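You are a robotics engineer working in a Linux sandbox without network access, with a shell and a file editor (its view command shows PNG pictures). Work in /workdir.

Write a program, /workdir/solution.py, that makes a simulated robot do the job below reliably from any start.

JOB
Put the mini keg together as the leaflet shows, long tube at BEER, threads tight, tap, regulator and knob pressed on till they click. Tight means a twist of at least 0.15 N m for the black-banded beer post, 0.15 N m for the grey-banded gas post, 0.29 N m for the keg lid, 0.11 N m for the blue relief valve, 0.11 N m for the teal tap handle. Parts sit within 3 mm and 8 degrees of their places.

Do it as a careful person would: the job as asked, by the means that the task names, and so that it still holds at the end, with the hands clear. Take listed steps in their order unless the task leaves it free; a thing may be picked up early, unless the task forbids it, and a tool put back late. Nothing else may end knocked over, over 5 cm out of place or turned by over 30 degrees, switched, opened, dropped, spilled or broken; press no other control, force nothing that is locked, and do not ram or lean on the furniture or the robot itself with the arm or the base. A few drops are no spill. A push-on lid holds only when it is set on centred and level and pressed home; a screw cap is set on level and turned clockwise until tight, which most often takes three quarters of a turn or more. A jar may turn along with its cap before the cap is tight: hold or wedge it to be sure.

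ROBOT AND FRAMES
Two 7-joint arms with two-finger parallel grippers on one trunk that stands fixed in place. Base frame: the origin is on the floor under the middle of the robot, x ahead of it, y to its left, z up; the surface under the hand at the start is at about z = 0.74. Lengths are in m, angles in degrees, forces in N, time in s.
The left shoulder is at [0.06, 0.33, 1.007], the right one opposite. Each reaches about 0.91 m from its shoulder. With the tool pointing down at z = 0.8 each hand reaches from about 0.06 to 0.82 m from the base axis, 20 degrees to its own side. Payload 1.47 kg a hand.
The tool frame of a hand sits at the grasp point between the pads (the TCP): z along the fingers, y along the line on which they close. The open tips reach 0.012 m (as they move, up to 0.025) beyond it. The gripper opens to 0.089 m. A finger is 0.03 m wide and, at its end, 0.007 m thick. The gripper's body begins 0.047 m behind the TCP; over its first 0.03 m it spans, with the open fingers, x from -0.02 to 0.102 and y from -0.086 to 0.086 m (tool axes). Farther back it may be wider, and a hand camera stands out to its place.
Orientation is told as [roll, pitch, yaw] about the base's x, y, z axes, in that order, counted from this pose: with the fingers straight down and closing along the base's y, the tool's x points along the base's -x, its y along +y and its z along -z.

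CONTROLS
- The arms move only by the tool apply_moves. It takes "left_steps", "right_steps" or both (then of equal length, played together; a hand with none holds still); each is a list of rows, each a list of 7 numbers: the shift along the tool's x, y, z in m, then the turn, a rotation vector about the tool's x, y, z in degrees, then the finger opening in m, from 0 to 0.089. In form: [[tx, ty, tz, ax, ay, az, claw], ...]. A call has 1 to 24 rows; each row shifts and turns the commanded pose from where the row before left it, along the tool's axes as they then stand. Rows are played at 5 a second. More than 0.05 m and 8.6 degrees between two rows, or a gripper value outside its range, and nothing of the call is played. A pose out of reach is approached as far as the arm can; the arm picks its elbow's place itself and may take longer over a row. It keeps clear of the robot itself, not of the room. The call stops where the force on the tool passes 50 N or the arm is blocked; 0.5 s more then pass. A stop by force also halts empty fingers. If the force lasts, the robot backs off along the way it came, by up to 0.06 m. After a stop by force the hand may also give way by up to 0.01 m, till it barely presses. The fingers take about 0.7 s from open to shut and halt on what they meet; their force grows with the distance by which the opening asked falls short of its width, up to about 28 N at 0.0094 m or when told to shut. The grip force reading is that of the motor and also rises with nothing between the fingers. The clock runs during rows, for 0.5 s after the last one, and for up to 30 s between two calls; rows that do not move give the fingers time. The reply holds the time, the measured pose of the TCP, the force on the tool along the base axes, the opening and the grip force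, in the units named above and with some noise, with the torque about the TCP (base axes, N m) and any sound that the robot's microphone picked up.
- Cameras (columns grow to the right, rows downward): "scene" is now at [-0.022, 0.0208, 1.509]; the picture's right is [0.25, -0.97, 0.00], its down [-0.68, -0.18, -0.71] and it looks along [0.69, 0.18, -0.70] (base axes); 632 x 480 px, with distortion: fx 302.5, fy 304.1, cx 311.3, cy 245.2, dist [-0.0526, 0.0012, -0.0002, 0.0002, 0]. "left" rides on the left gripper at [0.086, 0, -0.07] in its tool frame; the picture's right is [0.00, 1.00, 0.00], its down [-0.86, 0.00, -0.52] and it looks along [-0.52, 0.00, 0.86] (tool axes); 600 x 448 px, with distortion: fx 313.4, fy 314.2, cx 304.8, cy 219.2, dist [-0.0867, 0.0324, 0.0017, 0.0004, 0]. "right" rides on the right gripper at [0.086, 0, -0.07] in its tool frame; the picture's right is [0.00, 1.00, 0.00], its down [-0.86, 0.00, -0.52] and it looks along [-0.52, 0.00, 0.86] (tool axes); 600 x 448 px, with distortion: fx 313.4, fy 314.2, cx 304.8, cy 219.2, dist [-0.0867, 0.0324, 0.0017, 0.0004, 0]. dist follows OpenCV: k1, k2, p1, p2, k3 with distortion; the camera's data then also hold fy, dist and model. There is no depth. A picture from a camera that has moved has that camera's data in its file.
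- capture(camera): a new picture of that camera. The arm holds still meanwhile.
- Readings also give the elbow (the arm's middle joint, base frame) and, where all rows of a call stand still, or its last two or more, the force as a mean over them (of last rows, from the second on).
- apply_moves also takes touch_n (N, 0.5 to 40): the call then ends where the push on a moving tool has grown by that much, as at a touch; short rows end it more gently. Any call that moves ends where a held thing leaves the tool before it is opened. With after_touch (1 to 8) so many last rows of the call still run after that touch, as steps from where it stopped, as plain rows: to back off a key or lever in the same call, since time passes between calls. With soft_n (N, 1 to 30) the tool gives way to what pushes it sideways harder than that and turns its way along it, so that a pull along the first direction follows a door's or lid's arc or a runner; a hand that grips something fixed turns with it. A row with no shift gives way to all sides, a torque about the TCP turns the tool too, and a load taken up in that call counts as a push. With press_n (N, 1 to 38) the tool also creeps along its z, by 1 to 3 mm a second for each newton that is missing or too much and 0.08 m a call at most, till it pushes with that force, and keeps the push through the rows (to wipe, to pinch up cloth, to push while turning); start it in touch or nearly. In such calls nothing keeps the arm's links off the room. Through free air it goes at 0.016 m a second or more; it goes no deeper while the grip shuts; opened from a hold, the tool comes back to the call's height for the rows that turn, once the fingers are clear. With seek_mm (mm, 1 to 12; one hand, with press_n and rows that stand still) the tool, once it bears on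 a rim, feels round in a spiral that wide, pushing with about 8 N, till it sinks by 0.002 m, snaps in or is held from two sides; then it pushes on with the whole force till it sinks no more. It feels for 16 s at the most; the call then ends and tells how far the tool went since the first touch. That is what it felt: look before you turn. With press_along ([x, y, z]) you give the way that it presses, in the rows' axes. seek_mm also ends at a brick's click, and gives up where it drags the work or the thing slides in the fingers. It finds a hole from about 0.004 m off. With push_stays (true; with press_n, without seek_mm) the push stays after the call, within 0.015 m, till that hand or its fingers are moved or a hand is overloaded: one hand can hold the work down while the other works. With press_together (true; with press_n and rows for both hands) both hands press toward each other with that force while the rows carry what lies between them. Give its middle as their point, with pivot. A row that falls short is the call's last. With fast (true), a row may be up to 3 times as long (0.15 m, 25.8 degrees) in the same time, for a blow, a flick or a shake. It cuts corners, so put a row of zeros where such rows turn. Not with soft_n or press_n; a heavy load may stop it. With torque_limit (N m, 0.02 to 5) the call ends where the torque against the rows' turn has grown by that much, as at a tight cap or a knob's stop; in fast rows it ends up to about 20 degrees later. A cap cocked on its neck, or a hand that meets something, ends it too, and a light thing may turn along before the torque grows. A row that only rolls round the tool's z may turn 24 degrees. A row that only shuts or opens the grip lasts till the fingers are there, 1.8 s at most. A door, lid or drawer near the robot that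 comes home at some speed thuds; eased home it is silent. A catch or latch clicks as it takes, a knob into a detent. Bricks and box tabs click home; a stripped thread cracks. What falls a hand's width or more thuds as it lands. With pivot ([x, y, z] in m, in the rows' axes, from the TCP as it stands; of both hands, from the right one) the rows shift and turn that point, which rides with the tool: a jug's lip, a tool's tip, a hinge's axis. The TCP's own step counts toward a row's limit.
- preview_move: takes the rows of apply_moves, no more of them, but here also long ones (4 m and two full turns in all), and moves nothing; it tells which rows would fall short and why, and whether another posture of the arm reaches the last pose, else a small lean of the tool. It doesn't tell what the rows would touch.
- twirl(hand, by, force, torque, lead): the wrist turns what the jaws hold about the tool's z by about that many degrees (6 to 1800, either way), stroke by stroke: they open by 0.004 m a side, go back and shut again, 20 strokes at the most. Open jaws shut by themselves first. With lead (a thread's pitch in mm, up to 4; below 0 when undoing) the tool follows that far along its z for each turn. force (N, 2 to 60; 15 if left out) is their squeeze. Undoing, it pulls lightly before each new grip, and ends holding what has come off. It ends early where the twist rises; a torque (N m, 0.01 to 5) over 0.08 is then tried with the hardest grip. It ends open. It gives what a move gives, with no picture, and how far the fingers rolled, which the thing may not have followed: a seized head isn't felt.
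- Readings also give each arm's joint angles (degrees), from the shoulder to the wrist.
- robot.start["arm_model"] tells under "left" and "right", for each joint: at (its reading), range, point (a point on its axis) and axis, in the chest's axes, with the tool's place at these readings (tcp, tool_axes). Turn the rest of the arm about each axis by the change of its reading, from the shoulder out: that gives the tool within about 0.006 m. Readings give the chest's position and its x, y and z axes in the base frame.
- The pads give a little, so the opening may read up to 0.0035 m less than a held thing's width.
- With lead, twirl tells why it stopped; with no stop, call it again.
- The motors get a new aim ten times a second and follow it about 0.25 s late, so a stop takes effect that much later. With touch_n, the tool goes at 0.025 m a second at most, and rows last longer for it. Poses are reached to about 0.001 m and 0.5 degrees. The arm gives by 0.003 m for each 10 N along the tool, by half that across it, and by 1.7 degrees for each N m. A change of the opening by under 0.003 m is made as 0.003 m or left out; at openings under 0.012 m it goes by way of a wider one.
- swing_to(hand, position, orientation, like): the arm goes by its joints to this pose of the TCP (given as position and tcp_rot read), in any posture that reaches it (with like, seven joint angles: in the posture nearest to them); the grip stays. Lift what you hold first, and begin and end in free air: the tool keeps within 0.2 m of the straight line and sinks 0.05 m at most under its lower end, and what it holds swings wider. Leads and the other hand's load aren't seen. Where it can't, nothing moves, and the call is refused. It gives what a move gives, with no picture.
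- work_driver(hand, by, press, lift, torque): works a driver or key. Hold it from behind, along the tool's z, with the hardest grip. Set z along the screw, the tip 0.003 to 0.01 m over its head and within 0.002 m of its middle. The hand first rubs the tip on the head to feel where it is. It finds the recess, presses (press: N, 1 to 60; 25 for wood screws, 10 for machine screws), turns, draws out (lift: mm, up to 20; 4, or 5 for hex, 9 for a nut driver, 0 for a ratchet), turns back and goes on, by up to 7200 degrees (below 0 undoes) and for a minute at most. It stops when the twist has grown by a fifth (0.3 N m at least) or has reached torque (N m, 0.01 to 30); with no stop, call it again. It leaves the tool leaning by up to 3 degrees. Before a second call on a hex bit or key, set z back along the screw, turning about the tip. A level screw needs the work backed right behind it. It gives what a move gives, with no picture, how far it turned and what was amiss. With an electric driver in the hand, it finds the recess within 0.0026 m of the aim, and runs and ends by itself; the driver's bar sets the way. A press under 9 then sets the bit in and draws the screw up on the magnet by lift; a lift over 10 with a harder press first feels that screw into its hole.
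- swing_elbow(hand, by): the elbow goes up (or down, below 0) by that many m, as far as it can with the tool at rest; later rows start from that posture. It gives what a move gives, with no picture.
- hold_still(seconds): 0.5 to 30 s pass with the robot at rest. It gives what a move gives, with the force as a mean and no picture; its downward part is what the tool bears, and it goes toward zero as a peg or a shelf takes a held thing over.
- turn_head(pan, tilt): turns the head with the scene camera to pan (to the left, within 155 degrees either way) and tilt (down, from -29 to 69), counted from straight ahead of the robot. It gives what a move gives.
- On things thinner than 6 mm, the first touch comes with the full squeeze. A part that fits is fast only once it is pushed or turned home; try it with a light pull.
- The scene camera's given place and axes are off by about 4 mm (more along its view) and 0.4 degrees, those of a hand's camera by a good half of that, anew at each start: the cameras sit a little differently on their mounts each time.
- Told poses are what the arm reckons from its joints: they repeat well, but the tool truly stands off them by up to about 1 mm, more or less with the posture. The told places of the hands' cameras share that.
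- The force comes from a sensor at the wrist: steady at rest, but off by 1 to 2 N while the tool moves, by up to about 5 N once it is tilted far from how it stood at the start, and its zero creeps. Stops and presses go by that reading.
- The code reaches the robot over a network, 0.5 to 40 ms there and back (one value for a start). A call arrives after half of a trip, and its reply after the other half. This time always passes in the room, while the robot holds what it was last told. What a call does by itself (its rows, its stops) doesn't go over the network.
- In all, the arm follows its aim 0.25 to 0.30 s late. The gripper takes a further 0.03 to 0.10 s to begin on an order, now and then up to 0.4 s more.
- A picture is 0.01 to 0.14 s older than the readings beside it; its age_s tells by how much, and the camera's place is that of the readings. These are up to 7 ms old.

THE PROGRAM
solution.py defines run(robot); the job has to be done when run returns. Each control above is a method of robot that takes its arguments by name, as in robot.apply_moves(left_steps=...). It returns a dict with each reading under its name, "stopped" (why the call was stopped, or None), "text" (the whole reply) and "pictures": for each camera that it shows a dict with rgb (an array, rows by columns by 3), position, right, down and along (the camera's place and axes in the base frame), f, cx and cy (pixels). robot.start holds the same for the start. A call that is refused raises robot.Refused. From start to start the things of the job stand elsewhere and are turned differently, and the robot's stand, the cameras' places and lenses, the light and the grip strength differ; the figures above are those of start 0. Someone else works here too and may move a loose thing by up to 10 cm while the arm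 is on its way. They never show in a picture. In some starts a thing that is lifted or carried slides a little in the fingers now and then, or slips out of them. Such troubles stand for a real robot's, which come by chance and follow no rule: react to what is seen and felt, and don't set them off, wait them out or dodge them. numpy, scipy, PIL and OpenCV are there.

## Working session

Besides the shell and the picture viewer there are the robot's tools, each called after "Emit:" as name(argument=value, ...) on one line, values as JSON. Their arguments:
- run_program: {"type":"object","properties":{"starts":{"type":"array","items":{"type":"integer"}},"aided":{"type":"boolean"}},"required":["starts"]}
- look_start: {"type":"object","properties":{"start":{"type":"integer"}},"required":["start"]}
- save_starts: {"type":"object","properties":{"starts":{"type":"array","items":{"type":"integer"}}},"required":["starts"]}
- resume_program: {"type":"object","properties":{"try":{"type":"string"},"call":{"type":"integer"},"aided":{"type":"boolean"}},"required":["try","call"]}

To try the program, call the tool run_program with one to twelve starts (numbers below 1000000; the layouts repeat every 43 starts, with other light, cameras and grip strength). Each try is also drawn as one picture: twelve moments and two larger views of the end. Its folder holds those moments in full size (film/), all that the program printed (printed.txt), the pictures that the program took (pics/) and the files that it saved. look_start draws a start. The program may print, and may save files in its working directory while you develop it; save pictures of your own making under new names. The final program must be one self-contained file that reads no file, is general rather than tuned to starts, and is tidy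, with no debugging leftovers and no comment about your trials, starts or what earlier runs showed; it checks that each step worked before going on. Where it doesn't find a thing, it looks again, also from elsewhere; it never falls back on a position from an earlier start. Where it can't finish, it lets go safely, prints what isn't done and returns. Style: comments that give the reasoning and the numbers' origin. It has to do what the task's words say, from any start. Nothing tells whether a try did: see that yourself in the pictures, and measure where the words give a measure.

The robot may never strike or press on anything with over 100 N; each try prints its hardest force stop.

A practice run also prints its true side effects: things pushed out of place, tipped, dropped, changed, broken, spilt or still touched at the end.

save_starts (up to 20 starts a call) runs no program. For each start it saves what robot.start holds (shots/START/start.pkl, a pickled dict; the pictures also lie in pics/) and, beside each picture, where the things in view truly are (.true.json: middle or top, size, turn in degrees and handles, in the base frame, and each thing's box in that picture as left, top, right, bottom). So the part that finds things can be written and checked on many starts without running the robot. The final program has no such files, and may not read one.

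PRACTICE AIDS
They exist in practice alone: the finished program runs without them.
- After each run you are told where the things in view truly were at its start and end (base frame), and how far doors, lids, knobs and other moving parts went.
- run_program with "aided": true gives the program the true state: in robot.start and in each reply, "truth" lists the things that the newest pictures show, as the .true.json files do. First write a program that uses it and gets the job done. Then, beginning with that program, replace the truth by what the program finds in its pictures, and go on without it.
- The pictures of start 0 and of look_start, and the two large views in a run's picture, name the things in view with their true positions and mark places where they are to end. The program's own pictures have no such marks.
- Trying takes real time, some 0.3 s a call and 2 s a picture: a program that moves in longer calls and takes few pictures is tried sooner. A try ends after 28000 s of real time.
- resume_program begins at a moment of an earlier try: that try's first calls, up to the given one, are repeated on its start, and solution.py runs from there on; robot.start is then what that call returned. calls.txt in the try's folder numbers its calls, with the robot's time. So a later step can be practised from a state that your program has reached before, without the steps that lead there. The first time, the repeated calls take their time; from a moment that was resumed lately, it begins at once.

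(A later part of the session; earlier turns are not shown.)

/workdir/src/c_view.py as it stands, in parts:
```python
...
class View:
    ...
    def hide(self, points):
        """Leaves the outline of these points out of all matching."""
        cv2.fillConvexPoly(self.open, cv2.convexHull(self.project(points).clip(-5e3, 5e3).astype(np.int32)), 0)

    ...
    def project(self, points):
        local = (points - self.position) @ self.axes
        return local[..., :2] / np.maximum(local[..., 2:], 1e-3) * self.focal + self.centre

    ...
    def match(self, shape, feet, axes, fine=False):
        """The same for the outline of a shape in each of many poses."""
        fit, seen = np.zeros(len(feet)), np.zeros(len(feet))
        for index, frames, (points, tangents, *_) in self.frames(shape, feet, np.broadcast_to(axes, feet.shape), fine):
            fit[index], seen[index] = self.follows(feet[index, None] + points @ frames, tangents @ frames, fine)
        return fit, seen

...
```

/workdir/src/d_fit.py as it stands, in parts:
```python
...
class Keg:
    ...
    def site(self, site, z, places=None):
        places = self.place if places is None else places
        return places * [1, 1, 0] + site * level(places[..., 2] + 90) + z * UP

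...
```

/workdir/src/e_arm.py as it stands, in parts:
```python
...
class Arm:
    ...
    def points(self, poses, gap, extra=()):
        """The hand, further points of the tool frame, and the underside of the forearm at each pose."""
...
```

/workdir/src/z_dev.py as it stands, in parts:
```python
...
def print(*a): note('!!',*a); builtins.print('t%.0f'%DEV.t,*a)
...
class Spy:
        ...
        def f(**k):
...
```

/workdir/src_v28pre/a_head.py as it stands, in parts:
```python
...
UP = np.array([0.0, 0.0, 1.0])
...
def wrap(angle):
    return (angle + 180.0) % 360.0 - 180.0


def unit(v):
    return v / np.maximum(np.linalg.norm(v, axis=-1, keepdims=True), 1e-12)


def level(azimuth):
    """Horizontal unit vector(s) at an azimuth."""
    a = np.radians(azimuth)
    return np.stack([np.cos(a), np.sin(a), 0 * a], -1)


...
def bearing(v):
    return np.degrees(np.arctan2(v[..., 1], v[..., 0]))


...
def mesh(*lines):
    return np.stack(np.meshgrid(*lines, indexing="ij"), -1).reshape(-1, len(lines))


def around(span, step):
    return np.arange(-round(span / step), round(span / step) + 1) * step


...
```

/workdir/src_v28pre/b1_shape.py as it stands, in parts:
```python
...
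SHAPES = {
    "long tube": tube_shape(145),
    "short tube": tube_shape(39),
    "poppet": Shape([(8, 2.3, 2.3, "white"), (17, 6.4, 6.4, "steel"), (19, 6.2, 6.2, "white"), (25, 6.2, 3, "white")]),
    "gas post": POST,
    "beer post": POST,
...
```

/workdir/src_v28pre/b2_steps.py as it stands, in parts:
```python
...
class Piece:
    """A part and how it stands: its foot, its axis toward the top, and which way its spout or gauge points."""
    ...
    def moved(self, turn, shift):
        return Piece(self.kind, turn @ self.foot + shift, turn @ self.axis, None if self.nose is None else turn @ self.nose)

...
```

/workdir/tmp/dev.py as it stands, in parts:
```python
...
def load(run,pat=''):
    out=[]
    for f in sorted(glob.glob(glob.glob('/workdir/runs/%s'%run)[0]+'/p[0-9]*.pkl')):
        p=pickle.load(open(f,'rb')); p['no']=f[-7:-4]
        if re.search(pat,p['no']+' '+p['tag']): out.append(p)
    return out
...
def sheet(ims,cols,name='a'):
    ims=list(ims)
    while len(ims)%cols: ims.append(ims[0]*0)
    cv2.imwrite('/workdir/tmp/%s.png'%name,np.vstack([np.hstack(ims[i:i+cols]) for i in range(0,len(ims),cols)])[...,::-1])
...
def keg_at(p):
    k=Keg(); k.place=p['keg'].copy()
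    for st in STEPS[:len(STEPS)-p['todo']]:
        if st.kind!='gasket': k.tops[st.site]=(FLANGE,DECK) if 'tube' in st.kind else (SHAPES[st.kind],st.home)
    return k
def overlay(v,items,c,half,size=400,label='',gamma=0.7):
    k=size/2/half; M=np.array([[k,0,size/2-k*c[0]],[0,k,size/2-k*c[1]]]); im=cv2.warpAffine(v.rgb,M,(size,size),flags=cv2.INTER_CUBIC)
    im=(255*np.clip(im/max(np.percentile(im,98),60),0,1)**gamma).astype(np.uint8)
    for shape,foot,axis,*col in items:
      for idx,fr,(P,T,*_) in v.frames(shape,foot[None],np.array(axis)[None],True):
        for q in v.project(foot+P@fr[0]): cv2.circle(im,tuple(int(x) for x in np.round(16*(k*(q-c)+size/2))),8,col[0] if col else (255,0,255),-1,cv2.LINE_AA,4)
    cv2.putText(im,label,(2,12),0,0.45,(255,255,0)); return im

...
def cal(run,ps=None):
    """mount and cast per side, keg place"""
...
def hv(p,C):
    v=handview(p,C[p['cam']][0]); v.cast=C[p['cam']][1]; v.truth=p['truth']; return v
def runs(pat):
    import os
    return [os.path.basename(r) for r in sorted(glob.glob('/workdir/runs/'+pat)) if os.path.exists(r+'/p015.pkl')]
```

```bash
cd /workdir; tail -32 runs/029_start26/log.txt | cut -c1-220
```

```text
#372   pic 066 approach handle
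      confirm err [1.1 1.  0.1] nose None moved 2.0
#373 t679.6 r descend n13 touch_=5.0 0.6515 -0.0675 1.0321 h-176.2 t-0.0 F0.2,-0.3,0.1  g39.9/0 q3=18 q7=-155 
#374 t681.1 r grasp n1  0.6515 -0.0674 1.0321 h-176.2 t-0.0 F0.2,-0.2,0.3  g25.2/8 q3=18 q7=-155 
#375 t681.8 r grasp n1  0.6515 -0.0674 1.0321 h-176.2 t-0.0 F0.2,-0.1,0.3  g25.2/9 q3=18 q7=-155 
#376 t686.8 r stroke n14 torque=0.07,fast=1.0 0.6510 -0.0673 1.0310 h-136.3 t-0.0 F0.8,-0.1,2.5 T0.02,0.00,0.03 g25.2/9 q3=-27 q7=153 
#377 t687.7 r screw n1  0.6510 -0.0673 1.0298 h-136.3 t-0.0 F0.2,-0.2,0.0  g35.2/0 q3=-27 q7=153 
#378 t691.9 r screw n18 fast=1.0 0.6510 -0.0676 1.0300 h-176.3 t-0.2 F0.2,-0.3,0.0  g35.2/0 q3=21 q7=-154 
#379 t692.8 r grasp n1  0.6511 -0.0677 1.0301 h-176.3 t-0.2 F0.2,-0.5,0.1  g25.2/8 q3=21 q7=-154 
#380 t698.1 r stroke n14 torque=0.07,fast=1.0 0.6512 -0.0675 1.0290 h-136.2 t0.2 F-0.6,-1.1,0.3 T0.06,0.00,-0.01 g25.2/9 q3=-30 q7=152 
#381 t699.9 r screw n1  0.6513 -0.0675 1.0298 h-136.2 t0.3 F0.3,-0.5,0.0  g35.2/0 q3=-29 q7=152 
#382 t704.0 r screw n18 fast=1.0 0.6508 -0.0673 1.0288 h-175.9 t-0.0 F0.3,-0.3,0.3  g35.2/0 q3=22 q7=-154 
#383 t705.0 r grasp n1  0.6511 -0.0677 1.0305 h-176.0 t-0.1 F0.2,-0.5,2.4  g25.2/9 q3=22 q7=-154 
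#384 t709.5 r stroke n14 torque=0.07,fast=1.0 0.6509 -0.0667 1.0295 h-101.6 t0.0 F-0.3,-0.4,0.4 T0.05,0.04,-0.03 g25.2/10 q3=-22 q7=120 row 14: the torque grew by the amount asked
#385 t710.4 r tighten n1  0.6510 -0.0667 1.0294 h-101.6 t-0.1 F0.3,-0.3,0.2 T0.04,0.04,0.00 g33.2/0 q3=-22 q7=120 
#386 t711.5 r grasp n1  0.6509 -0.0667 1.0296 h-101.6 t-0.1 F0.0,-0.5,0.6  g25.2/23 q3=-22 q7=120 
#387 t712.3 r tighten n1  0.6509 -0.0670 1.0296 h-104.7 t-0.2 F0.5,1.1,0.3 T0.12,-0.01,0.06 g25.2/23 q3=-23 q7=122 
#388 t713.0 r tighten n1  0.6510 -0.0670 1.0295 h-107.5 t-0.2 F0.1,0.5,0.4 T0.04,-0.02,0.07 g25.2/23 q3=-23 q7=125 
#389 t713.8 r tighten n1  0.6510 -0.0669 1.0295 h-110.5 t-0.1 F0.3,0.1,0.1 T0.04,0.02,0.08 g25.2/23 q3=-24 q7=128 
#390 t714.5 r tighten n1  0.6510 -0.0669 1.0295 h-111.5 t-0.1 F0.3,0.0,0.2 T0.03,0.02,0.11 g25.2/23 q3=-24 q7=129 
#391 t715.3 r tighten n1  0.6510 -0.0671 1.0295 h-112.6 t-0.2 F0.6,0.5,0.2 T0.07,0.02,0.11 g25.2/22 q3=-24 q7=130 
#392 t716.0 r tighten n1  0.6510 -0.0670 1.0295 h-113.4 t-0.2 F0.3,0.2,0.3 T0.06,0.02,0.12 g25.2/22 q3=-24 q7=131 
#393 t716.8 r tighten n1  0.6510 -0.0669 1.0295 h-114.7 t-0.2 F0.2,-0.1,0.2 T0.07,0.01,0.13 g25.2/23 q3=-24 q7=132 
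#394 t717.5 r tighten n1  0.6511 -0.0669 1.0295 h-115.5 t-0.1 F0.2,-0.1,0.2 T0.05,0.02,0.12 g25.2/23 q3=-24 q7=133 
#395 t718.2 r tighten n1  0.6510 -0.0671 1.0295 h-116.5 t-0.2 F0.6,0.5,0.5 T0.05,0.03,0.15 g25.2/23 q3=-24 q7=134 
      TIGHT True handle 0.150 turned 1067
#396 t719.2 r release n1  0.6510 -0.0671 1.0294 h-117.0 t-0.2 F0.1,-0.6,0.1  g35.5/0 q3=-25 q7=134 
#397 t720.1 r rise n2  0.6511 -0.0671 1.0537 h-117.1 t-0.2 F0.4,-0.3,-0.1  g35.5/0 q3=-24 q7=135 
#398 t722.8 r fly n11 fast=1.0 0.6012 -0.0144 1.0757 h-1.8 t23.4 F-0.6,1.1,0.2  g0.0/19 q3=-12 q7=40 row 11: the force on the tool passed its limit at 51 N (the readings are from after the stop) stops so far: 1, the hard
#399 t723.7 r let_go n1  0.6019 -0.0170 1.0773 h-2.0 t23.5 F-0.1,0.0,0.1  g12.1/0 q3=-12 q7=40  stops so far: 1, the hardest at 51 N
#400 t724.9 r rise n3  0.6019 -0.0168 1.1166 h-2.0 t23.5 F0.0,0.1,0.2  g12.1/0 q3=-11 q7=39  stops so far: 1, the hardest at 51 N
!! Not finished (the arm was stopped on its way); left to do: handle, knob
```

```bash
cd /workdir; for s in 6 21 3; do echo "=== $s"; awk '/== plan gasket/,/== plan lid/' runs/029_start$s/log.txt | grep -v "pic.*sweep\| fly \|swing_elbow" | cut -c1-190 | head -70; done
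```

```text
=== 6
== plan gasket left cost 2.6 tilt 0 width 10 pick [  0.6313   0.4262   0.7673 330.       0.    ] place [  0.5619   0.0229   0.9423 330.       0.    ]
#190   pic 036 approach gasket
      confirm err [-0.3  0.5  0. ] nose None moved 4.0
#191 t355.1 l descend n10 touch_=5.0 0.6343 0.4255 0.7673 h-29.9 t0.2 F0.2,0.3,0.2  g22.7/0 q3=-5 q7=-42 
#192 t356.5 l grasp n1  0.6345 0.4256 0.7692 h-29.9 t0.2 F0.3,0.4,0.9  g0.0/22 q3=-5 q7=-42 row 1: the held thing left the tool
!! gasket: the fingers shut to 0 mm
#193 t357.5 l let_go n1  0.6344 0.4256 0.7690 h-29.9 t0.2 F0.1,0.4,0.2  g11.9/0 q3=-5 q7=-42 
#194 t358.6 l rise n3  0.6346 0.4256 0.8092 h-29.9 t0.2 F0.1,0.2,0.2  g11.9/0 q3=-6 q7=-42 
#196   pic 037 view_keg gasket
      keg [0.5497 0.0019 0.8653] err [-0.3  1.9] yaw -90.0
      CHECK gasket None 0.98
stock [('gasket', [0.619, 0.405, 0.74], 0), ('lid', [0.658, -0.209, 0.74], 0), ('valve', [0.555, -0.165, 0.74], 0), ('tap', [0.456, -0.167, 0.74], 0), ('regulator', [0.575, -0.284, 0.74], 0)
== plan gasket left cost 2.9 tilt 0 width 10 pick [0.6192 0.4287 0.7673 0.     0.    ] place [  0.5618   0.0228   0.9423 330.       0.    ]
#216   pic 046 approach gasket
      confirm err [-0.3  0.5  0. ] nose None moved 4.0
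#217 t399.2 l descend n10 touch_=5.0 0.6231 0.4288 0.7663 h0.2 t0.0 F-0.1,0.3,0.1  g22.7/0 q3=-8 q7=-14 
#218 t400.1 l grasp n1  0.6231 0.4288 0.7663 h0.2 t0.0 F-0.1,0.3,0.0  g9.7/28 q3=-8 q7=-14 
#219 t401.2 l rise n2  0.6223 0.4290 0.8012 h0.2 t0.0 F-0.2,0.4,0.4  g9.7/28 q3=-8 q7=-14 
#221   pic 047 sight gasket
      sight: in hand moved [0.4 0.  0. ] lean -0.1 0.0 keg moved [1.  0.1] site [ 0.3 -0.4] true-believed [0.5 1.  0.4] tilt 1
#222 t408.3 l set_on n8  0.5627 0.0233 0.9482 h-29.9 t-0.3 F0.0,0.2,-0.1  g9.7/28 q3=10 q7=4 
#223 t410.0 l lower n6 touch_=7.0 0.5632 0.0227 0.9398 h-30.0 t-0.2 F-1.5,1.1,4.3  g9.7/28 q3=10 q7=4 
      SET True aim err [0.2 0. ] foot z 0.9136
#224 t411.4 l release n1  0.5632 0.0227 0.9398 h-30.0 t-0.2 F0.2,0.2,0.4  g19.4/0 q3=10 q7=4 
#225 t412.4 l rise n2  0.5634 0.0229 0.9719 h-30.0 t-0.2 F0.0,0.2,0.2  g19.4/0 q3=10 q7=4 
#227   pic 048 view_keg gasket
      keg [0.5497 0.0019 0.8653] err [-0.3  1.9] yaw -90.0
      TRUE [ 0.3 -1.9 -2. ] tilt 15 yaw -102.0
NOT HOME gasket [ 0.3 -1.9 -2. ] 15
      CHECK gasket [0. 0. 0.] [1. 0.]
#229 t423.1 l lower n19 touch_=7.0 0.5487 0.0012 0.9371 h-30.3 t-0.1 F-1.8,0.2,1.4  g51.5/2 q3=11 q7=7 row 17: 
#230 t425.2 l press n8 press_=10.0 0.5489 0.0008 0.9362 h-30.1 t-0.1 F-5.4,1.1,9.2 T0.00,0.18,-0.04 g51.8/4 q3=11 q7=7 
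#231 t427.0 l press n2  0.5492 0.0027 0.9353 h-29.9 t0.1 F-0.4,-0.4,1.4 T-0.03,0.04,0.01 g53.3/6 q3=11 q7=7 row 2: the held thing left the tool
#232 t427.9 l rise n2  0.5491 0.0021 0.9658 h-29.9 t0.2 F0.2,0.0,0.0  g50.0/0 q3=11 q7=7 row 2: the held thing left the tool
      FINISH gasket False
#234   pic 049 view_keg gasket
      keg [0.55   0.0019 0.8653] err [-0.   1.9] yaw -90.0
      TRUE [ 0.  -1.9 -1. ] tilt 13 yaw -105.0
!! NOT HOME gasket [ 0.  -1.9 -1. ] 13
      CHECK gasket [0. 0. 0.] [1. 0.]
stock [('lid', [0.658, -0.209, 0.74], 0), ('valve', [0.557, -0.165, 0.74], 0), ('tap', [0.455, -0.167, 0.74], 0), ('regulator', [0.574, -0.284, 0.74], 0), ('handle', [0.736, -0.248, 0.74], 0
stock [('lid', [0.658, -0.209, 0.74], 0), ('valve', [0.555, -0.164, 0.74], 0), ('tap', [0.455, -0.167, 0.74], 0), ('regulator', [0.575, -0.284, 0.74], 0), ('handle', [0.737, -0.248, 0.74], 0
#270 t498.8 l lower n19 touch_=7.0 0.5511 0.0025 0.9354 h-30.0 t0.1 F2.2,1.4,0.9  g50.4/26 q3=31 q7=14 row 17: 
#271 t500.9 l press n8 press_=10.0 0.5510 0.0024 0.9354 h-30.2 t0.3 F-1.4,5.5,9.7 T-0.02,-0.03,-0.21 g50.4/25 q3=31 q7=13 
#272 t501.9 l press n2  0.5511 0.0024 0.9354 h-30.3 t0.3 F1.6,2.0,4.7 T0.00,-0.10,-0.07 g50.4/25 q3=31 q7=13 
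#273 t503.4 l rise n2  0.5503 0.0023 0.9624 h-29.9 t-0.2 F-0.2,0.4,0.0  g51.1/0 q3=32 q7=12 
      FINISH gasket False
#275   pic 066 view_keg gasket
      keg [0.5494 0.0028 1.4653] err [0.4 1.8] yaw -89.0
      TRUE [-0.4 -0.8  0. ] tilt 0 yaw -108.0
      CHECK gasket [0. 0. 0.] [1. 0.]
stock [('lid', [0.658, -0.209, 0.74], 0), ('valve', [0.556, -0.165, 0.74], 0), ('tap', [0.455, -0.167, 0.74], 0), ('regulator', [0.574, -0.284, 0.74], 0), ('handle', [0.736, -0.247, 0.74], 0
stock [('lid', [0.658, -0.209, 0.74], 0), ('valve', [0.556, -0.165, 0.74], 0), ('tap', [0.455, -0.167, 0.74], 0), ('regulator', [0.574, -0.285, 0.74], 0), ('handle', [0.737, -0.248, 0.74], 0
#312 t576.0 l lower n19 touch_=7.0 0.5495 0.0025 0.9277 h-37.8 t0.1 F-1.2,1.0,4.1  g51.1/0 q3=52 q7=13 
#313 t578.2 l press n8 press_=10.0 0.5497 0.0020 0.9276 h-37.6 t0.3 F-1.2,0.8,8.7 T-0.04,0.03,0.05 g51.1/2 q3=51 q7=14 
#314 t579.1 l press n2  0.5496 0.0020 0.9278 h-37.6 t0.2 F-0.8,-0.1,5.2 T-0.04,0.00,0.06 g50.8/1 q3=51 q7=13 
#315 t580.9 l rise n2  0.5494 0.0029 0.9533 h-37.6 t0.1 F0.0,0.1,0.5  g50.4/0 q3=52 q7=12 
      FINISH gasket True
#318   pic 083 view_keg gasket
      keg [0.5493 0.0029 1.5853] err [0.3 1.9] yaw -89.0
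      TRUE [ 0.7 -0.9  0. ] tilt 0 yaw -108.0
      CHECK gasket [0. 0. 0.] [0.99 0.  ]
== plan lid right cost 0.6 tilt 0 width 58 pick [ 0.6579 -0.2088  0.7662 30.      0.    ] place [ 0.5493  0.0029  0.9392 60.      0.    ]
=== 21
== plan gasket left cost 2.8 tilt 0 width 10 pick [  0.4732   0.3719   0.7673 337.5      0.    ] place [  0.5141   0.1177   0.9423 337.5      0.    ]
#236   pic 047 approach gasket
      confirm err [-0.1 -0.5  0. ] nose None moved 0.0
#237 t464.3 l descend n10 touch_=5.0 0.4728 0.3719 0.7671 h-22.6 t-0.2 F-0.3,0.2,0.6  g22.8/0 q3=-7 q7=-31 
#238 t465.2 l grasp n1  0.4728 0.3718 0.7671 h-22.6 t-0.2 F-0.3,0.3,0.4  g9.7/28 q3=-7 q7=-31 
#239 t466.2 l rise n2  0.4727 0.3719 0.8027 h-22.6 t-0.1 F-0.5,-0.3,-0.3  g9.7/28 q3=-8 q7=-29 
#241   pic 048 sight gasket
      sight: in hand moved [-1.1  0.   0. ] lean -0.0 0.0 keg moved [ 0.  -0.5] site [ 0.2 -0.2] true-believed [ 1.   0.3 -0.2] tilt 1
#242 t472.4 l set_on n8  0.5153 0.1167 0.9491 h-22.6 t-0.1 F-0.7,0.1,0.1  g9.7/28 q3=10 q7=4 
#243 t474.2 l lower n6 touch_=7.0 0.5151 0.1167 0.9413 h-22.6 t-0.2 F-2.0,0.7,5.2  g9.7/28 q3=10 q7=4 
      SET True aim err [-0. -0.] foot z 0.9142
#244 t475.5 l release n1  0.5150 0.1168 0.9413 h-22.6 t-0.2 F-0.4,-0.3,0.2  g19.6/0 q3=10 q7=4 
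#245 t476.5 l rise n2  0.5149 0.1167 0.9730 h-22.6 t-0.2 F-0.7,-0.1,-0.1  g19.6/0 q3=10 q7=4 
#247   pic 049 view_keg gasket
      keg [0.5049 0.095  3.0253] err [-0.1  0. ] yaw -87.0
      TRUE [ 0.1 -0.  -1. ] tilt 15 yaw -3.0
NOT HOME gasket [ 0.1 -0.  -1. ] 15
      CHECK gasket [0. 0. 0.] [1. 0.]
#249 t486.7 l lower n19 touch_=7.0 0.5049 0.0950 0.9386 h-29.7 t-0.0 F-0.6,-0.2,0.6  g53.2/0 q3=10 q7=-1 row 17: 
#250 t488.8 l press n8 press_=10.0 0.5047 0.0949 0.9368 h-29.7 t0.1 F-5.1,2.1,10.3 T0.14,0.07,0.05 g52.8/5 q3=10 q7=-1 
#251 t489.8 l press n2  0.5046 0.0950 0.9369 h-29.7 t0.2 F-0.6,-0.9,5.0 T0.05,-0.07,0.05 g52.8/5 q3=10 q7=-1 
#252 t490.6 l rise n2  0.5038 0.0955 0.9645 h-29.7 t0.1 F-0.7,-0.1,0.5  g50.4/0 q3=10 q7=-1 row 2: the held thing left the tool
      FINISH gasket False
#254   pic 050 view_keg gasket
      keg [0.5047 0.0951 3.0253] err [-0.3  0.1] yaw -87.0
      TRUE [ 0.3 -0.1 -2. ] tilt 14 yaw -2.0
!! NOT HOME gasket [ 0.3 -0.1 -2. ] 14
      CHECK gasket [0. 0. 0.] [1. 0.]
stock [('lid', [0.427, -0.078, 0.74], 0), ('valve', [0.508, -0.065, 0.74], 0), ('tap', [0.599, -0.056, 0.74], 0), ('regulator', [0.615, -0.231, 0.74], 0), ('handle', [0.358, 0.081, 0.74], 0)
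stock [('lid', [0.427, -0.078, 0.74], 0), ('valve', [0.507, -0.065, 0.74], 0), ('tap', [0.599, -0.056, 0.74], 0), ('regulator', [0.615, -0.232, 0.74], 0), ('handle', [0.358, 0.081, 0.74], 0)
#291 t565.4 l lower n19 touch_=7.0 0.5050 0.0946 0.9375 h-22.5 t-0.3 F-0.1,-0.6,0.6  g51.2/2 q3=40 q7=11 row 16: 
#292 t567.6 l press n8 press_=10.0 0.5055 0.0945 0.9363 h-22.5 t-0.1 F-3.6,1.8,10.4 T0.15,0.11,0.01 g52.4/4 q3=40 q7=11 
#293 t568.5 l press n2  0.5054 0.0946 0.9365 h-22.5 t-0.0 F0.4,0.1,4.3 T0.08,-0.01,0.04 g51.9/3 q3=40 q7=11 
#294 t569.5 l rise n2  0.5041 0.0951 0.9634 h-22.5 t-0.1 F-0.4,-0.1,0.3  g50.8/0 q3=40 q7=10 row 2: the held thing left the tool
      FINISH gasket False
#296   pic 067 view_keg gasket
      keg [0.5048 0.0949 2.9053] err [-0.2 -0.1] yaw -87.0
      TRUE [ 0.2  0.1 -1. ] tilt 13 yaw -2.0
!! NOT HOME gasket [ 0.2  0.1 -1. ] 13
      CHECK gasket [0. 0. 0.] [1. 0.]
stock [('lid', [0.427, -0.078, 0.74], 0), ('valve', [0.507, -0.065, 0.74], 0), ('tap', [0.6, -0.055, 0.74], 0), ('regulator', [0.615, -0.232, 0.74], 0), ('handle', [0.358, 0.081, 0.74], 0), 
stock [('lid', [0.427, -0.078, 0.74], 0), ('valve', [0.507, -0.066, 0.74], 0), ('tap', [0.6, -0.055, 0.74], 0), ('regulator', [0.615, -0.232, 0.74], 0), ('handle', [0.358, 0.08, 0.74], 0), (
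#336 t649.1 l lower n19 touch_=7.0 0.5046 0.0945 0.9364 h-29.9 t-0.1 F-0.3,-0.3,-0.1  g50.8/0 q3=58 q7=8 row 16: 
#337 t651.2 l press n8 press_=10.0 0.5040 0.0945 0.9289 h-30.0 t-0.0 F-4.5,1.8,11.1 T0.08,0.05,0.02 g49.1/4 q3=57 q7=8 
#338 t652.2 l press n2  0.5038 0.0944 0.9292 h-30.0 t0.0 F-1.6,-0.4,4.6 T0.03,0.01,0.04 g47.6/0 q3=57 q7=8 
#339 t653.0 l rise n2  0.5043 0.0951 0.9571 h-29.9 t0.1 F0.1,-0.2,0.3  g50.8/0 q3=58 q7=6 row 2: the held thing left the tool
      FINISH gasket True
#342   pic 084 view_keg gasket
      keg [0.5046 0.095  3.0253] err [-0.4  0. ] yaw -87.0
      TRUE [-0.6 -0.   0. ] tilt 0 yaw -2.0
      CHECK gasket [0. 0. 0.] [1. 0.]
== plan lid left cost 0.3 tilt 0 width 58 pick [ 0.4272 -0.0778  0.7662 15.      0.    ] place [ 0.5046  0.095   0.9392 45.      0.    ]
=== 3
== plan gasket left cost 3.7 tilt -5 width 10 pick [  0.3986   0.2406   0.7685 322.5     -5.    ] place [  0.5613   0.0718   0.9435 330.      -5.    ]
#193   pic 036 approach gasket
      confirm err [0.2 0.5 0. ] nose None moved 1.0
#194 t366.1 l descend n9 touch_=5.0 0.3997 0.2407 0.7684 h-37.5 t-5.1 F0.3,0.9,-0.3  g22.8/0 q3=-15 q7=-20 
#195 t367.1 l grasp n1  0.3997 0.2408 0.7683 h-37.5 t-5.1 F0.6,0.7,-0.1  g9.7/27 q3=-15 q7=-20 
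#196 t368.0 l rise n2  0.3993 0.2408 0.8025 h-37.5 t-5.1 F0.3,0.6,-0.4  g9.7/28 q3=-16 q7=-19 
#198   pic 037 sight gasket
      sight: in hand moved [0. 0. 0.] lean 0.0 -0.0 keg moved [ 0.  -0.6] site [0.6 0.1] true-believed [ 14.5   0.8 -19.4] tilt 24
#199 t373.4 l set_on n8  0.5625 0.0730 0.9508 h-29.8 t-4.9 F2.1,2.7,0.9  g4.4/26 q3=-10 q7=-5 
#200 t375.0 l lower n6 touch_=7.0 0.5622 0.0724 0.9491 h-29.8 t-4.8 F0.6,1.3,0.3  g4.4/26 q3=-10 q7=-5 row 5: 
#201 t382.0 l press n1 press_=8.0,seek_m=4.0 0.5592 0.0732 0.9484 h-30.5 t-3.5 F0.4,0.7,0.6 T-0.03,0.05,0.02 g4.4/26 q3=-10 q7=-6 row 1: it sank and bears again, or is held from two sides th
#202 t382.9 l press n2  0.5592 0.0732 0.9485 h-30.5 t-3.5 F0.2,0.8,0.3 T-0.07,0.06,0.01 g4.4/26 q3=-10 q7=-6 
      SET False aim err [2.3 0.3] foot z 0.9203
#203 t383.7 l seat n1  0.5593 0.0731 0.9485 h-30.5 t-3.5 F0.0,0.6,0.4  g4.4/26 q3=-10 q7=-6 
#204 t384.6 l seat n2 touch_=7.0 0.5589 0.0731 0.9526 h-30.5 t-3.5 F0.3,0.7,-0.3  g4.4/26 q3=-10 q7=-5 
#206   pic 038 view_keg gasket
#208 t395.0 r turn_head n0 pan=0.0,tilt=50.0 0.3387 -0.5798 1.0994 h-30.2 t0.1 F0.1,-0.2,-0.4  g0.0/21 q3=-52 q7=25 
#209   pic 039 find_keg gasket
!! gasket: the gasket slipped out
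#212 t399.6 l let_go n1  0.4039 0.3435 1.1005 h16.6 t9.0 F0.3,1.1,-0.5  g12.0/0 q3=-1 q7=17 
#213 t400.8 l rise n3  0.4035 0.3434 1.1401 h16.6 t9.0 F0.2,0.9,-0.6  g12.0/0 q3=-1 q7=17 
#215   pic 040 view_keg gasket
      keg [0.5491 0.0508 0.5857] err [0.1 0.8] yaw -90.0
      CHECK gasket None [0. 0.]
stock [('gasket', [0.433, 0.401, 0.74], 0), ('lid', [0.564, -0.129, 0.74], 0), ('valve', [0.408, -0.205, 0.74], 0), ('tap', [0.694, -0.018, 0.74], 0), ('regulator', [0.708, -0.257, 0.74], 0)
== plan gasket left cost 3.2 tilt -5 width 10 pick [  0.4453   0.4217   0.7685 330.      -5.    ] place [  0.5613   0.0717   0.9435 330.      -5.    ]
#238   pic 049 approach gasket
      confirm err [0.5 0.5 0. ] nose None moved 1.0
#239 t446.3 l descend n9 touch_=5.0 0.4471 0.4221 0.7679 h-30.0 t-5.0 F0.6,0.9,-0.4  g22.8/0 q3=-5 q7=-38 
#240 t447.2 l grasp n1  0.4480 0.4234 0.7701 h-29.9 t-5.0 F0.5,2.7,3.1  g6.4/28 q3=-5 q7=-38 
#241 t448.2 l rise n2  0.4467 0.4219 0.8030 h-30.0 t-5.0 F0.4,1.0,-0.9  g4.4/26 q3=-5 q7=-38 
#243   pic 050 sight gasket
      sight: in hand moved [1.  0.  1.1] lean -0.0 0.0 keg moved [ 0.  -0.2] site [ 0.6 -0.1] true-believed [ 9.4  1.8 -3.2] tilt 18
#244 t455.0 l set_on n8  0.5613 0.0716 0.9528 h-30.0 t-5.0 F0.6,0.9,-0.6  g4.4/25 q3=16 q7=2 
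#245 t456.9 l lower n6 touch_=7.0 0.5616 0.0714 0.9471 h-30.0 t-5.0 F0.9,1.0,0.0  g4.4/26 q3=16 q7=2 row 6: 
      SET True aim err [-0.  -0.2] foot z 0.9159
#246 t457.9 l release n1  0.5615 0.0714 0.9470 h-30.0 t-5.0 F0.5,0.8,-0.1  g18.9/0 q3=16 q7=2 
#247 t458.8 l rise n2  0.5613 0.0714 0.9816 h-29.9 t-5.1 F1.2,0.7,-0.5  g18.9/0 q3=16 q7=2 
#249   pic 051 view_keg gasket
      keg [0.549  0.0507 0.4657] err [0.  0.7] yaw -90.0
      TRUE [ 8.  -8.7 -4. ] tilt 24 yaw 66.0
NOT HOME gasket [ 8.  -8.7 -4. ] 24
      CHECK gasket [ 1.2 -3.8 16. ] [0.18 0.19]
#251 t467.5 l descend n10 touch_=5.0 0.5432 0.0697 0.9416 h17.0 t0.1 F0.6,0.4,-0.2  g28.1/0 q3=14 q7=49 
#252 t468.4 l grasp n1  0.5432 0.0698 0.9416 h17.1 t0.1 F0.4,0.7,0.0  g10.3/28 q3=14 q7=49 
#253 t469.4 l rise n2  0.5429 0.0696 0.9774 h17.0 t0.1 F0.4,0.7,-0.5  g10.3/28 q3=14 q7=48 
#255   pic 052 sight gasket
      sight: in hand moved [0. 0. 0.] lean -0.0 -0.0 keg moved [ 0.4 -0.1] site [0.5 0.1] true-believed [ -0.1  -1.2 -18.9] tilt 20
#256 t473.3 l set_on n8  0.5432 0.0732 0.9475 h17.1 t-0.0 F1.1,0.0,0.3  g10.3/28 q3=14 q7=48 
#257 t474.9 l lower n5 touch_=7.0 0.5433 0.0734 0.9409 h17.0 t0.1 F-1.3,1.4,5.6  g9.9/28 q3=14 q7=48 
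      SET True aim err [-0.3 -0.6] foot z 0.9154
#258 t476.3 l release n1  0.5432 0.0735 0.9407 h17.0 t0.0 F0.7,0.8,-0.2  g19.6/0 q3=14 q7=48 
#259 t477.2 l rise n2  0.5433 0.0734 0.9728 h17.0 t0.1 F0.4,0.6,-0.8  g19.6/0 q3=14 q7=48 
      FINISH gasket False
#261   pic 053 view_keg gasket
      keg [0.5493 0.0508 0.4657] err [0.3 0.8] yaw -90.0
      TRUE [-0.3  0.2  0. ] tilt 0 yaw 59.0
      CHECK gasket [0. 0. 0.] [1. 0.]
stock [('lid', [0.564, -0.129, 0.74], 0), ('valve', [0.409, -0.205, 0.74], 0), ('tap', [0.693, -0.018, 0.74], 0), ('regulator', [0.707, -0.255, 0.74], 0), ('handle', [0.664, -0.103, 0.74], 0
stock [('lid', [0.564, -0.129, 0.74], 0), ('valve', [0.409, -0.205, 0.74], 0), ('tap', [0.693, -0.018, 0.74], 0), ('regulator', [0.707, -0.256, 0.74], 0), ('handle', [0.664, -0.103, 0.74], 0
#299 t552.4 l lower n19 touch_=7.0 0.5502 0.0506 0.9286 h-29.9 t0.1 F0.4,0.9,3.7  g50.8/0 q3=40 q7=11 
#300 t554.5 l press n8 press_=10.0 0.5502 0.0504 0.9283 h-29.9 t0.1 F-4.0,3.6,10.1 T0.06,0.08,0.03 g51.5/2 q3=40 q7=11 
#301 t555.5 l press n2  0.5502 0.0506 0.9286 h-29.9 t0.3 F1.3,0.2,3.8 T-0.11,0.10,0.02 g50.8/0 q3=40 q7=11 
#302 t556.4 l rise n2  0.5484 0.0511 0.9552 h-29.9 t0.1 F0.4,1.0,-0.1  g50.8/0 q3=40 q7=10 
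      FINISH gasket True
#305   pic 070 view_keg gasket
      keg [0.5492 0.0507 0.4657] err [0.2 0.7] yaw -90.0
      TRUE [-0.2  0.3  0. ] tilt 0 yaw 59.0
      CHECK gasket [0. 0. 0.] [1. 0.]
== plan lid right cost 0.6 tilt 0 width 58 pick [ 0.5644 -0.1292  0.7662 45.      0.    ] place [ 0.5492  0.0507  0.9392 67.5     0.    ]
```

```bash
cd /workdir; cat > tmp/t54.py <<'E'
exec(open('/workdir/tmp/dev.py').read())
ims=[]
G=SHAPES['gasket']
for run in sum([runs(a) for a in sys.argv[1:]],[]):
    C=cal(run); h=None
    for p in load(run,'sight gasket|sight lid|view_keg gasket'):
        v=hv(p,C); k=keg_at(p); t=[t for t in p['truth'] if t['name']=='lid gasket']
        if 'sight gasket' in p['tag']: h=bearing(v.hand[1][:,1]); continue
        if not t or t[0]['centre'][2]<0.9: continue
        if p['held']:
            kind,foot,axis,nose=p['held']; v.hide(Piece(kind,foot,axis,nose).moved(v.hand[1],v.hand[0]).points())
        def posed(x):
            ax=unit(UP+np.tan(np.radians(x[:,2:3]))*level(x[:,3]))
            return k.site(0,0.9)+x*0 @ np.zeros((4,3)) if False else k.site(0,0.9)+np.column_stack([x[:,:2],0.029*np.sin(np.radians(x[:,2]))]),ax
        X=mesh(around(0.003,0.0005),around(0.003,0.0005),[0,5,10,13,16,19],np.arange(0,360,15.))
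        s=v.match(G,*posed(X),False)[0]; b=X[s.argmax()]; f,ax=posed(b[None])
        print(run,p['no'],p['tag'],'true',t[0]['tilt'],'fit',b[2],'high side rel. held side %.0f'%wrap(b[3]+180-(h+180)),'%.2f flat %.2f'%(s.max(),s[X[:,2]==0].max()))
        if 'lid' in p['tag']: ims.append(overlay(v,[(G,f[0],ax[0])],v.project(k.site(0,0.91)),100,400,run+' '+p['no']+' t%d'%t[0]['tilt'],0.7))
sheet(ims[:12],4)
E
python3 tmp/t54.py '028*' '027*' '029*'
```

```text
028_start19 040 view_keg gasket true 13 fit 16.0 high side rel. held side 120 0.93 flat 0.91
028_start19 042 sight lid true 13 fit 16.0 high side rel. held side 120 0.93 flat 0.85
028_start2 037 view_keg gasket true 19 fit 16.0 high side rel. held side 112 0.92 flat 0.89
028_start2 039 sight lid true 19 fit 19.0 high side rel. held side 112 0.91 flat 0.87
028_start25 036 view_keg gasket true 0 fit 10.0 high side rel. held side 45 0.83 flat 0.83
028_start25 038 sight lid true 0 fit 5.0 high side rel. held side -150 0.81 flat 0.81
028_start5 037 view_keg gasket true 15 fit 13.0 high side rel. held side -173 0.93 flat 0.91
028_start5 039 sight lid true 15 fit 16.0 high side rel. held side 157 0.92 flat 0.86
027_start13 081 view_keg gasket true 0 fit 5.0 high side rel. held side -38 0.86 flat 0.84
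027_start13 084 sight lid true 0 fit 5.0 high side rel. held side -158 0.88 flat 0.86
027_start2 099 view_keg gasket true 15 fit 16.0 high side rel. held side 97 0.91 flat 0.88
027_start2 101 sight lid true 15 fit 16.0 high side rel. held side 112 0.90 flat 0.86
027_start5 087 view_keg gasket true 16 fit 16.0 high side rel. held side 128 0.93 flat 0.90
029_start0 045 view_keg gasket true 0 fit 10.0 high side rel. held side 68 0.88 flat 0.88
029_start0 046 view_keg gasket true 0 fit 10.0 high side rel. held side 158 0.88 flat 0.86
029_start0 048 sight lid true 0 fit 5.0 high side rel. held side -38 0.86 flat 0.86
029_start1 037 view_keg gasket true 0 fit 10.0 high side rel. held side 98 0.86 flat 0.85
029_start1 038 view_keg gasket true 0 fit 10.0 high side rel. held side -127 0.87 flat 0.86
029_start1 040 sight lid true 0 fit 5.0 high side rel. held side -157 0.87 flat 0.85
029_start13 037 view_keg gasket true 0 fit 5.0 high side rel. held side 23 0.86 flat 0.85
029_start13 038 view_keg gasket true 0 fit 5.0 high side rel. held side 98 0.86 flat 0.86
029_start13 041 sight lid true 0 fit 5.0 high side rel. held side 68 0.87 flat 0.85
029_start21 049 view_keg gasket true 15 fit 16.0 high side rel. held side 98 0.94 flat 0.92
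029_start21 050 view_keg gasket true 14 fit 16.0 high side rel. held side 98 0.94 flat 0.92
029_start21 067 view_keg gasket true 13 fit 13.0 high side rel. held side 98 0.94 flat 0.92
029_start21 084 view_keg gasket true 0 fit 10.0 high side rel. held side 68 0.90 flat 0.89
029_start21 086 sight lid true 0 fit 5.0 high side rel. held side -22 0.88 flat 0.87
029_start26 049 view_keg gasket true 0 fit 0.0 high side rel. held side 45 0.89 flat 0.89
029_start26 050 view_keg gasket true 0 fit 10.0 high side rel. held side 165 0.89 flat 0.89
029_start26 052 sight lid true 0 fit 5.0 high side rel. held side 45 0.91 flat 0.91
029_start3 038 view_keg gasket true 42 fit 0.0 high side rel. held side 120 0.64 flat 0.64
029_start3 051 view_keg gasket true 24 fit 19.0 high side rel. held side -105 0.71 flat 0.69
029_start3 053 view_keg gasket true 0 fit 10.0 high side rel. held side 148 0.86 flat 0.86
029_start3 070 view_keg gasket true 0 fit 10.0 high side rel. held side 163 0.85 flat 0.85
029_start3 072 sight lid true 0 fit 5.0 high side rel. held side -32 0.85 flat 0.85
029_start6 048 view_keg gasket true 15 fit 16.0 high side rel. held side 165 0.94 flat 0.93
029_start6 049 view_keg gasket true 13 fit 16.0 high side rel. held side 90 0.93 flat 0.91
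029_start6 066 view_keg gasket true 0 fit 10.0 high side rel. held side 90 0.89 flat 0.88
029_start6 083 view_keg gasket true 0 fit 10.0 high side rel. held side -0 0.89 flat 0.88
029_start6 085 sight lid true 0 fit 5.0 high side rel. held side -30 0.85 flat 0.84
029_start6 087 sight lid true 0 fit 5.0 high side rel. held side -60 0.87 flat 0.86
```

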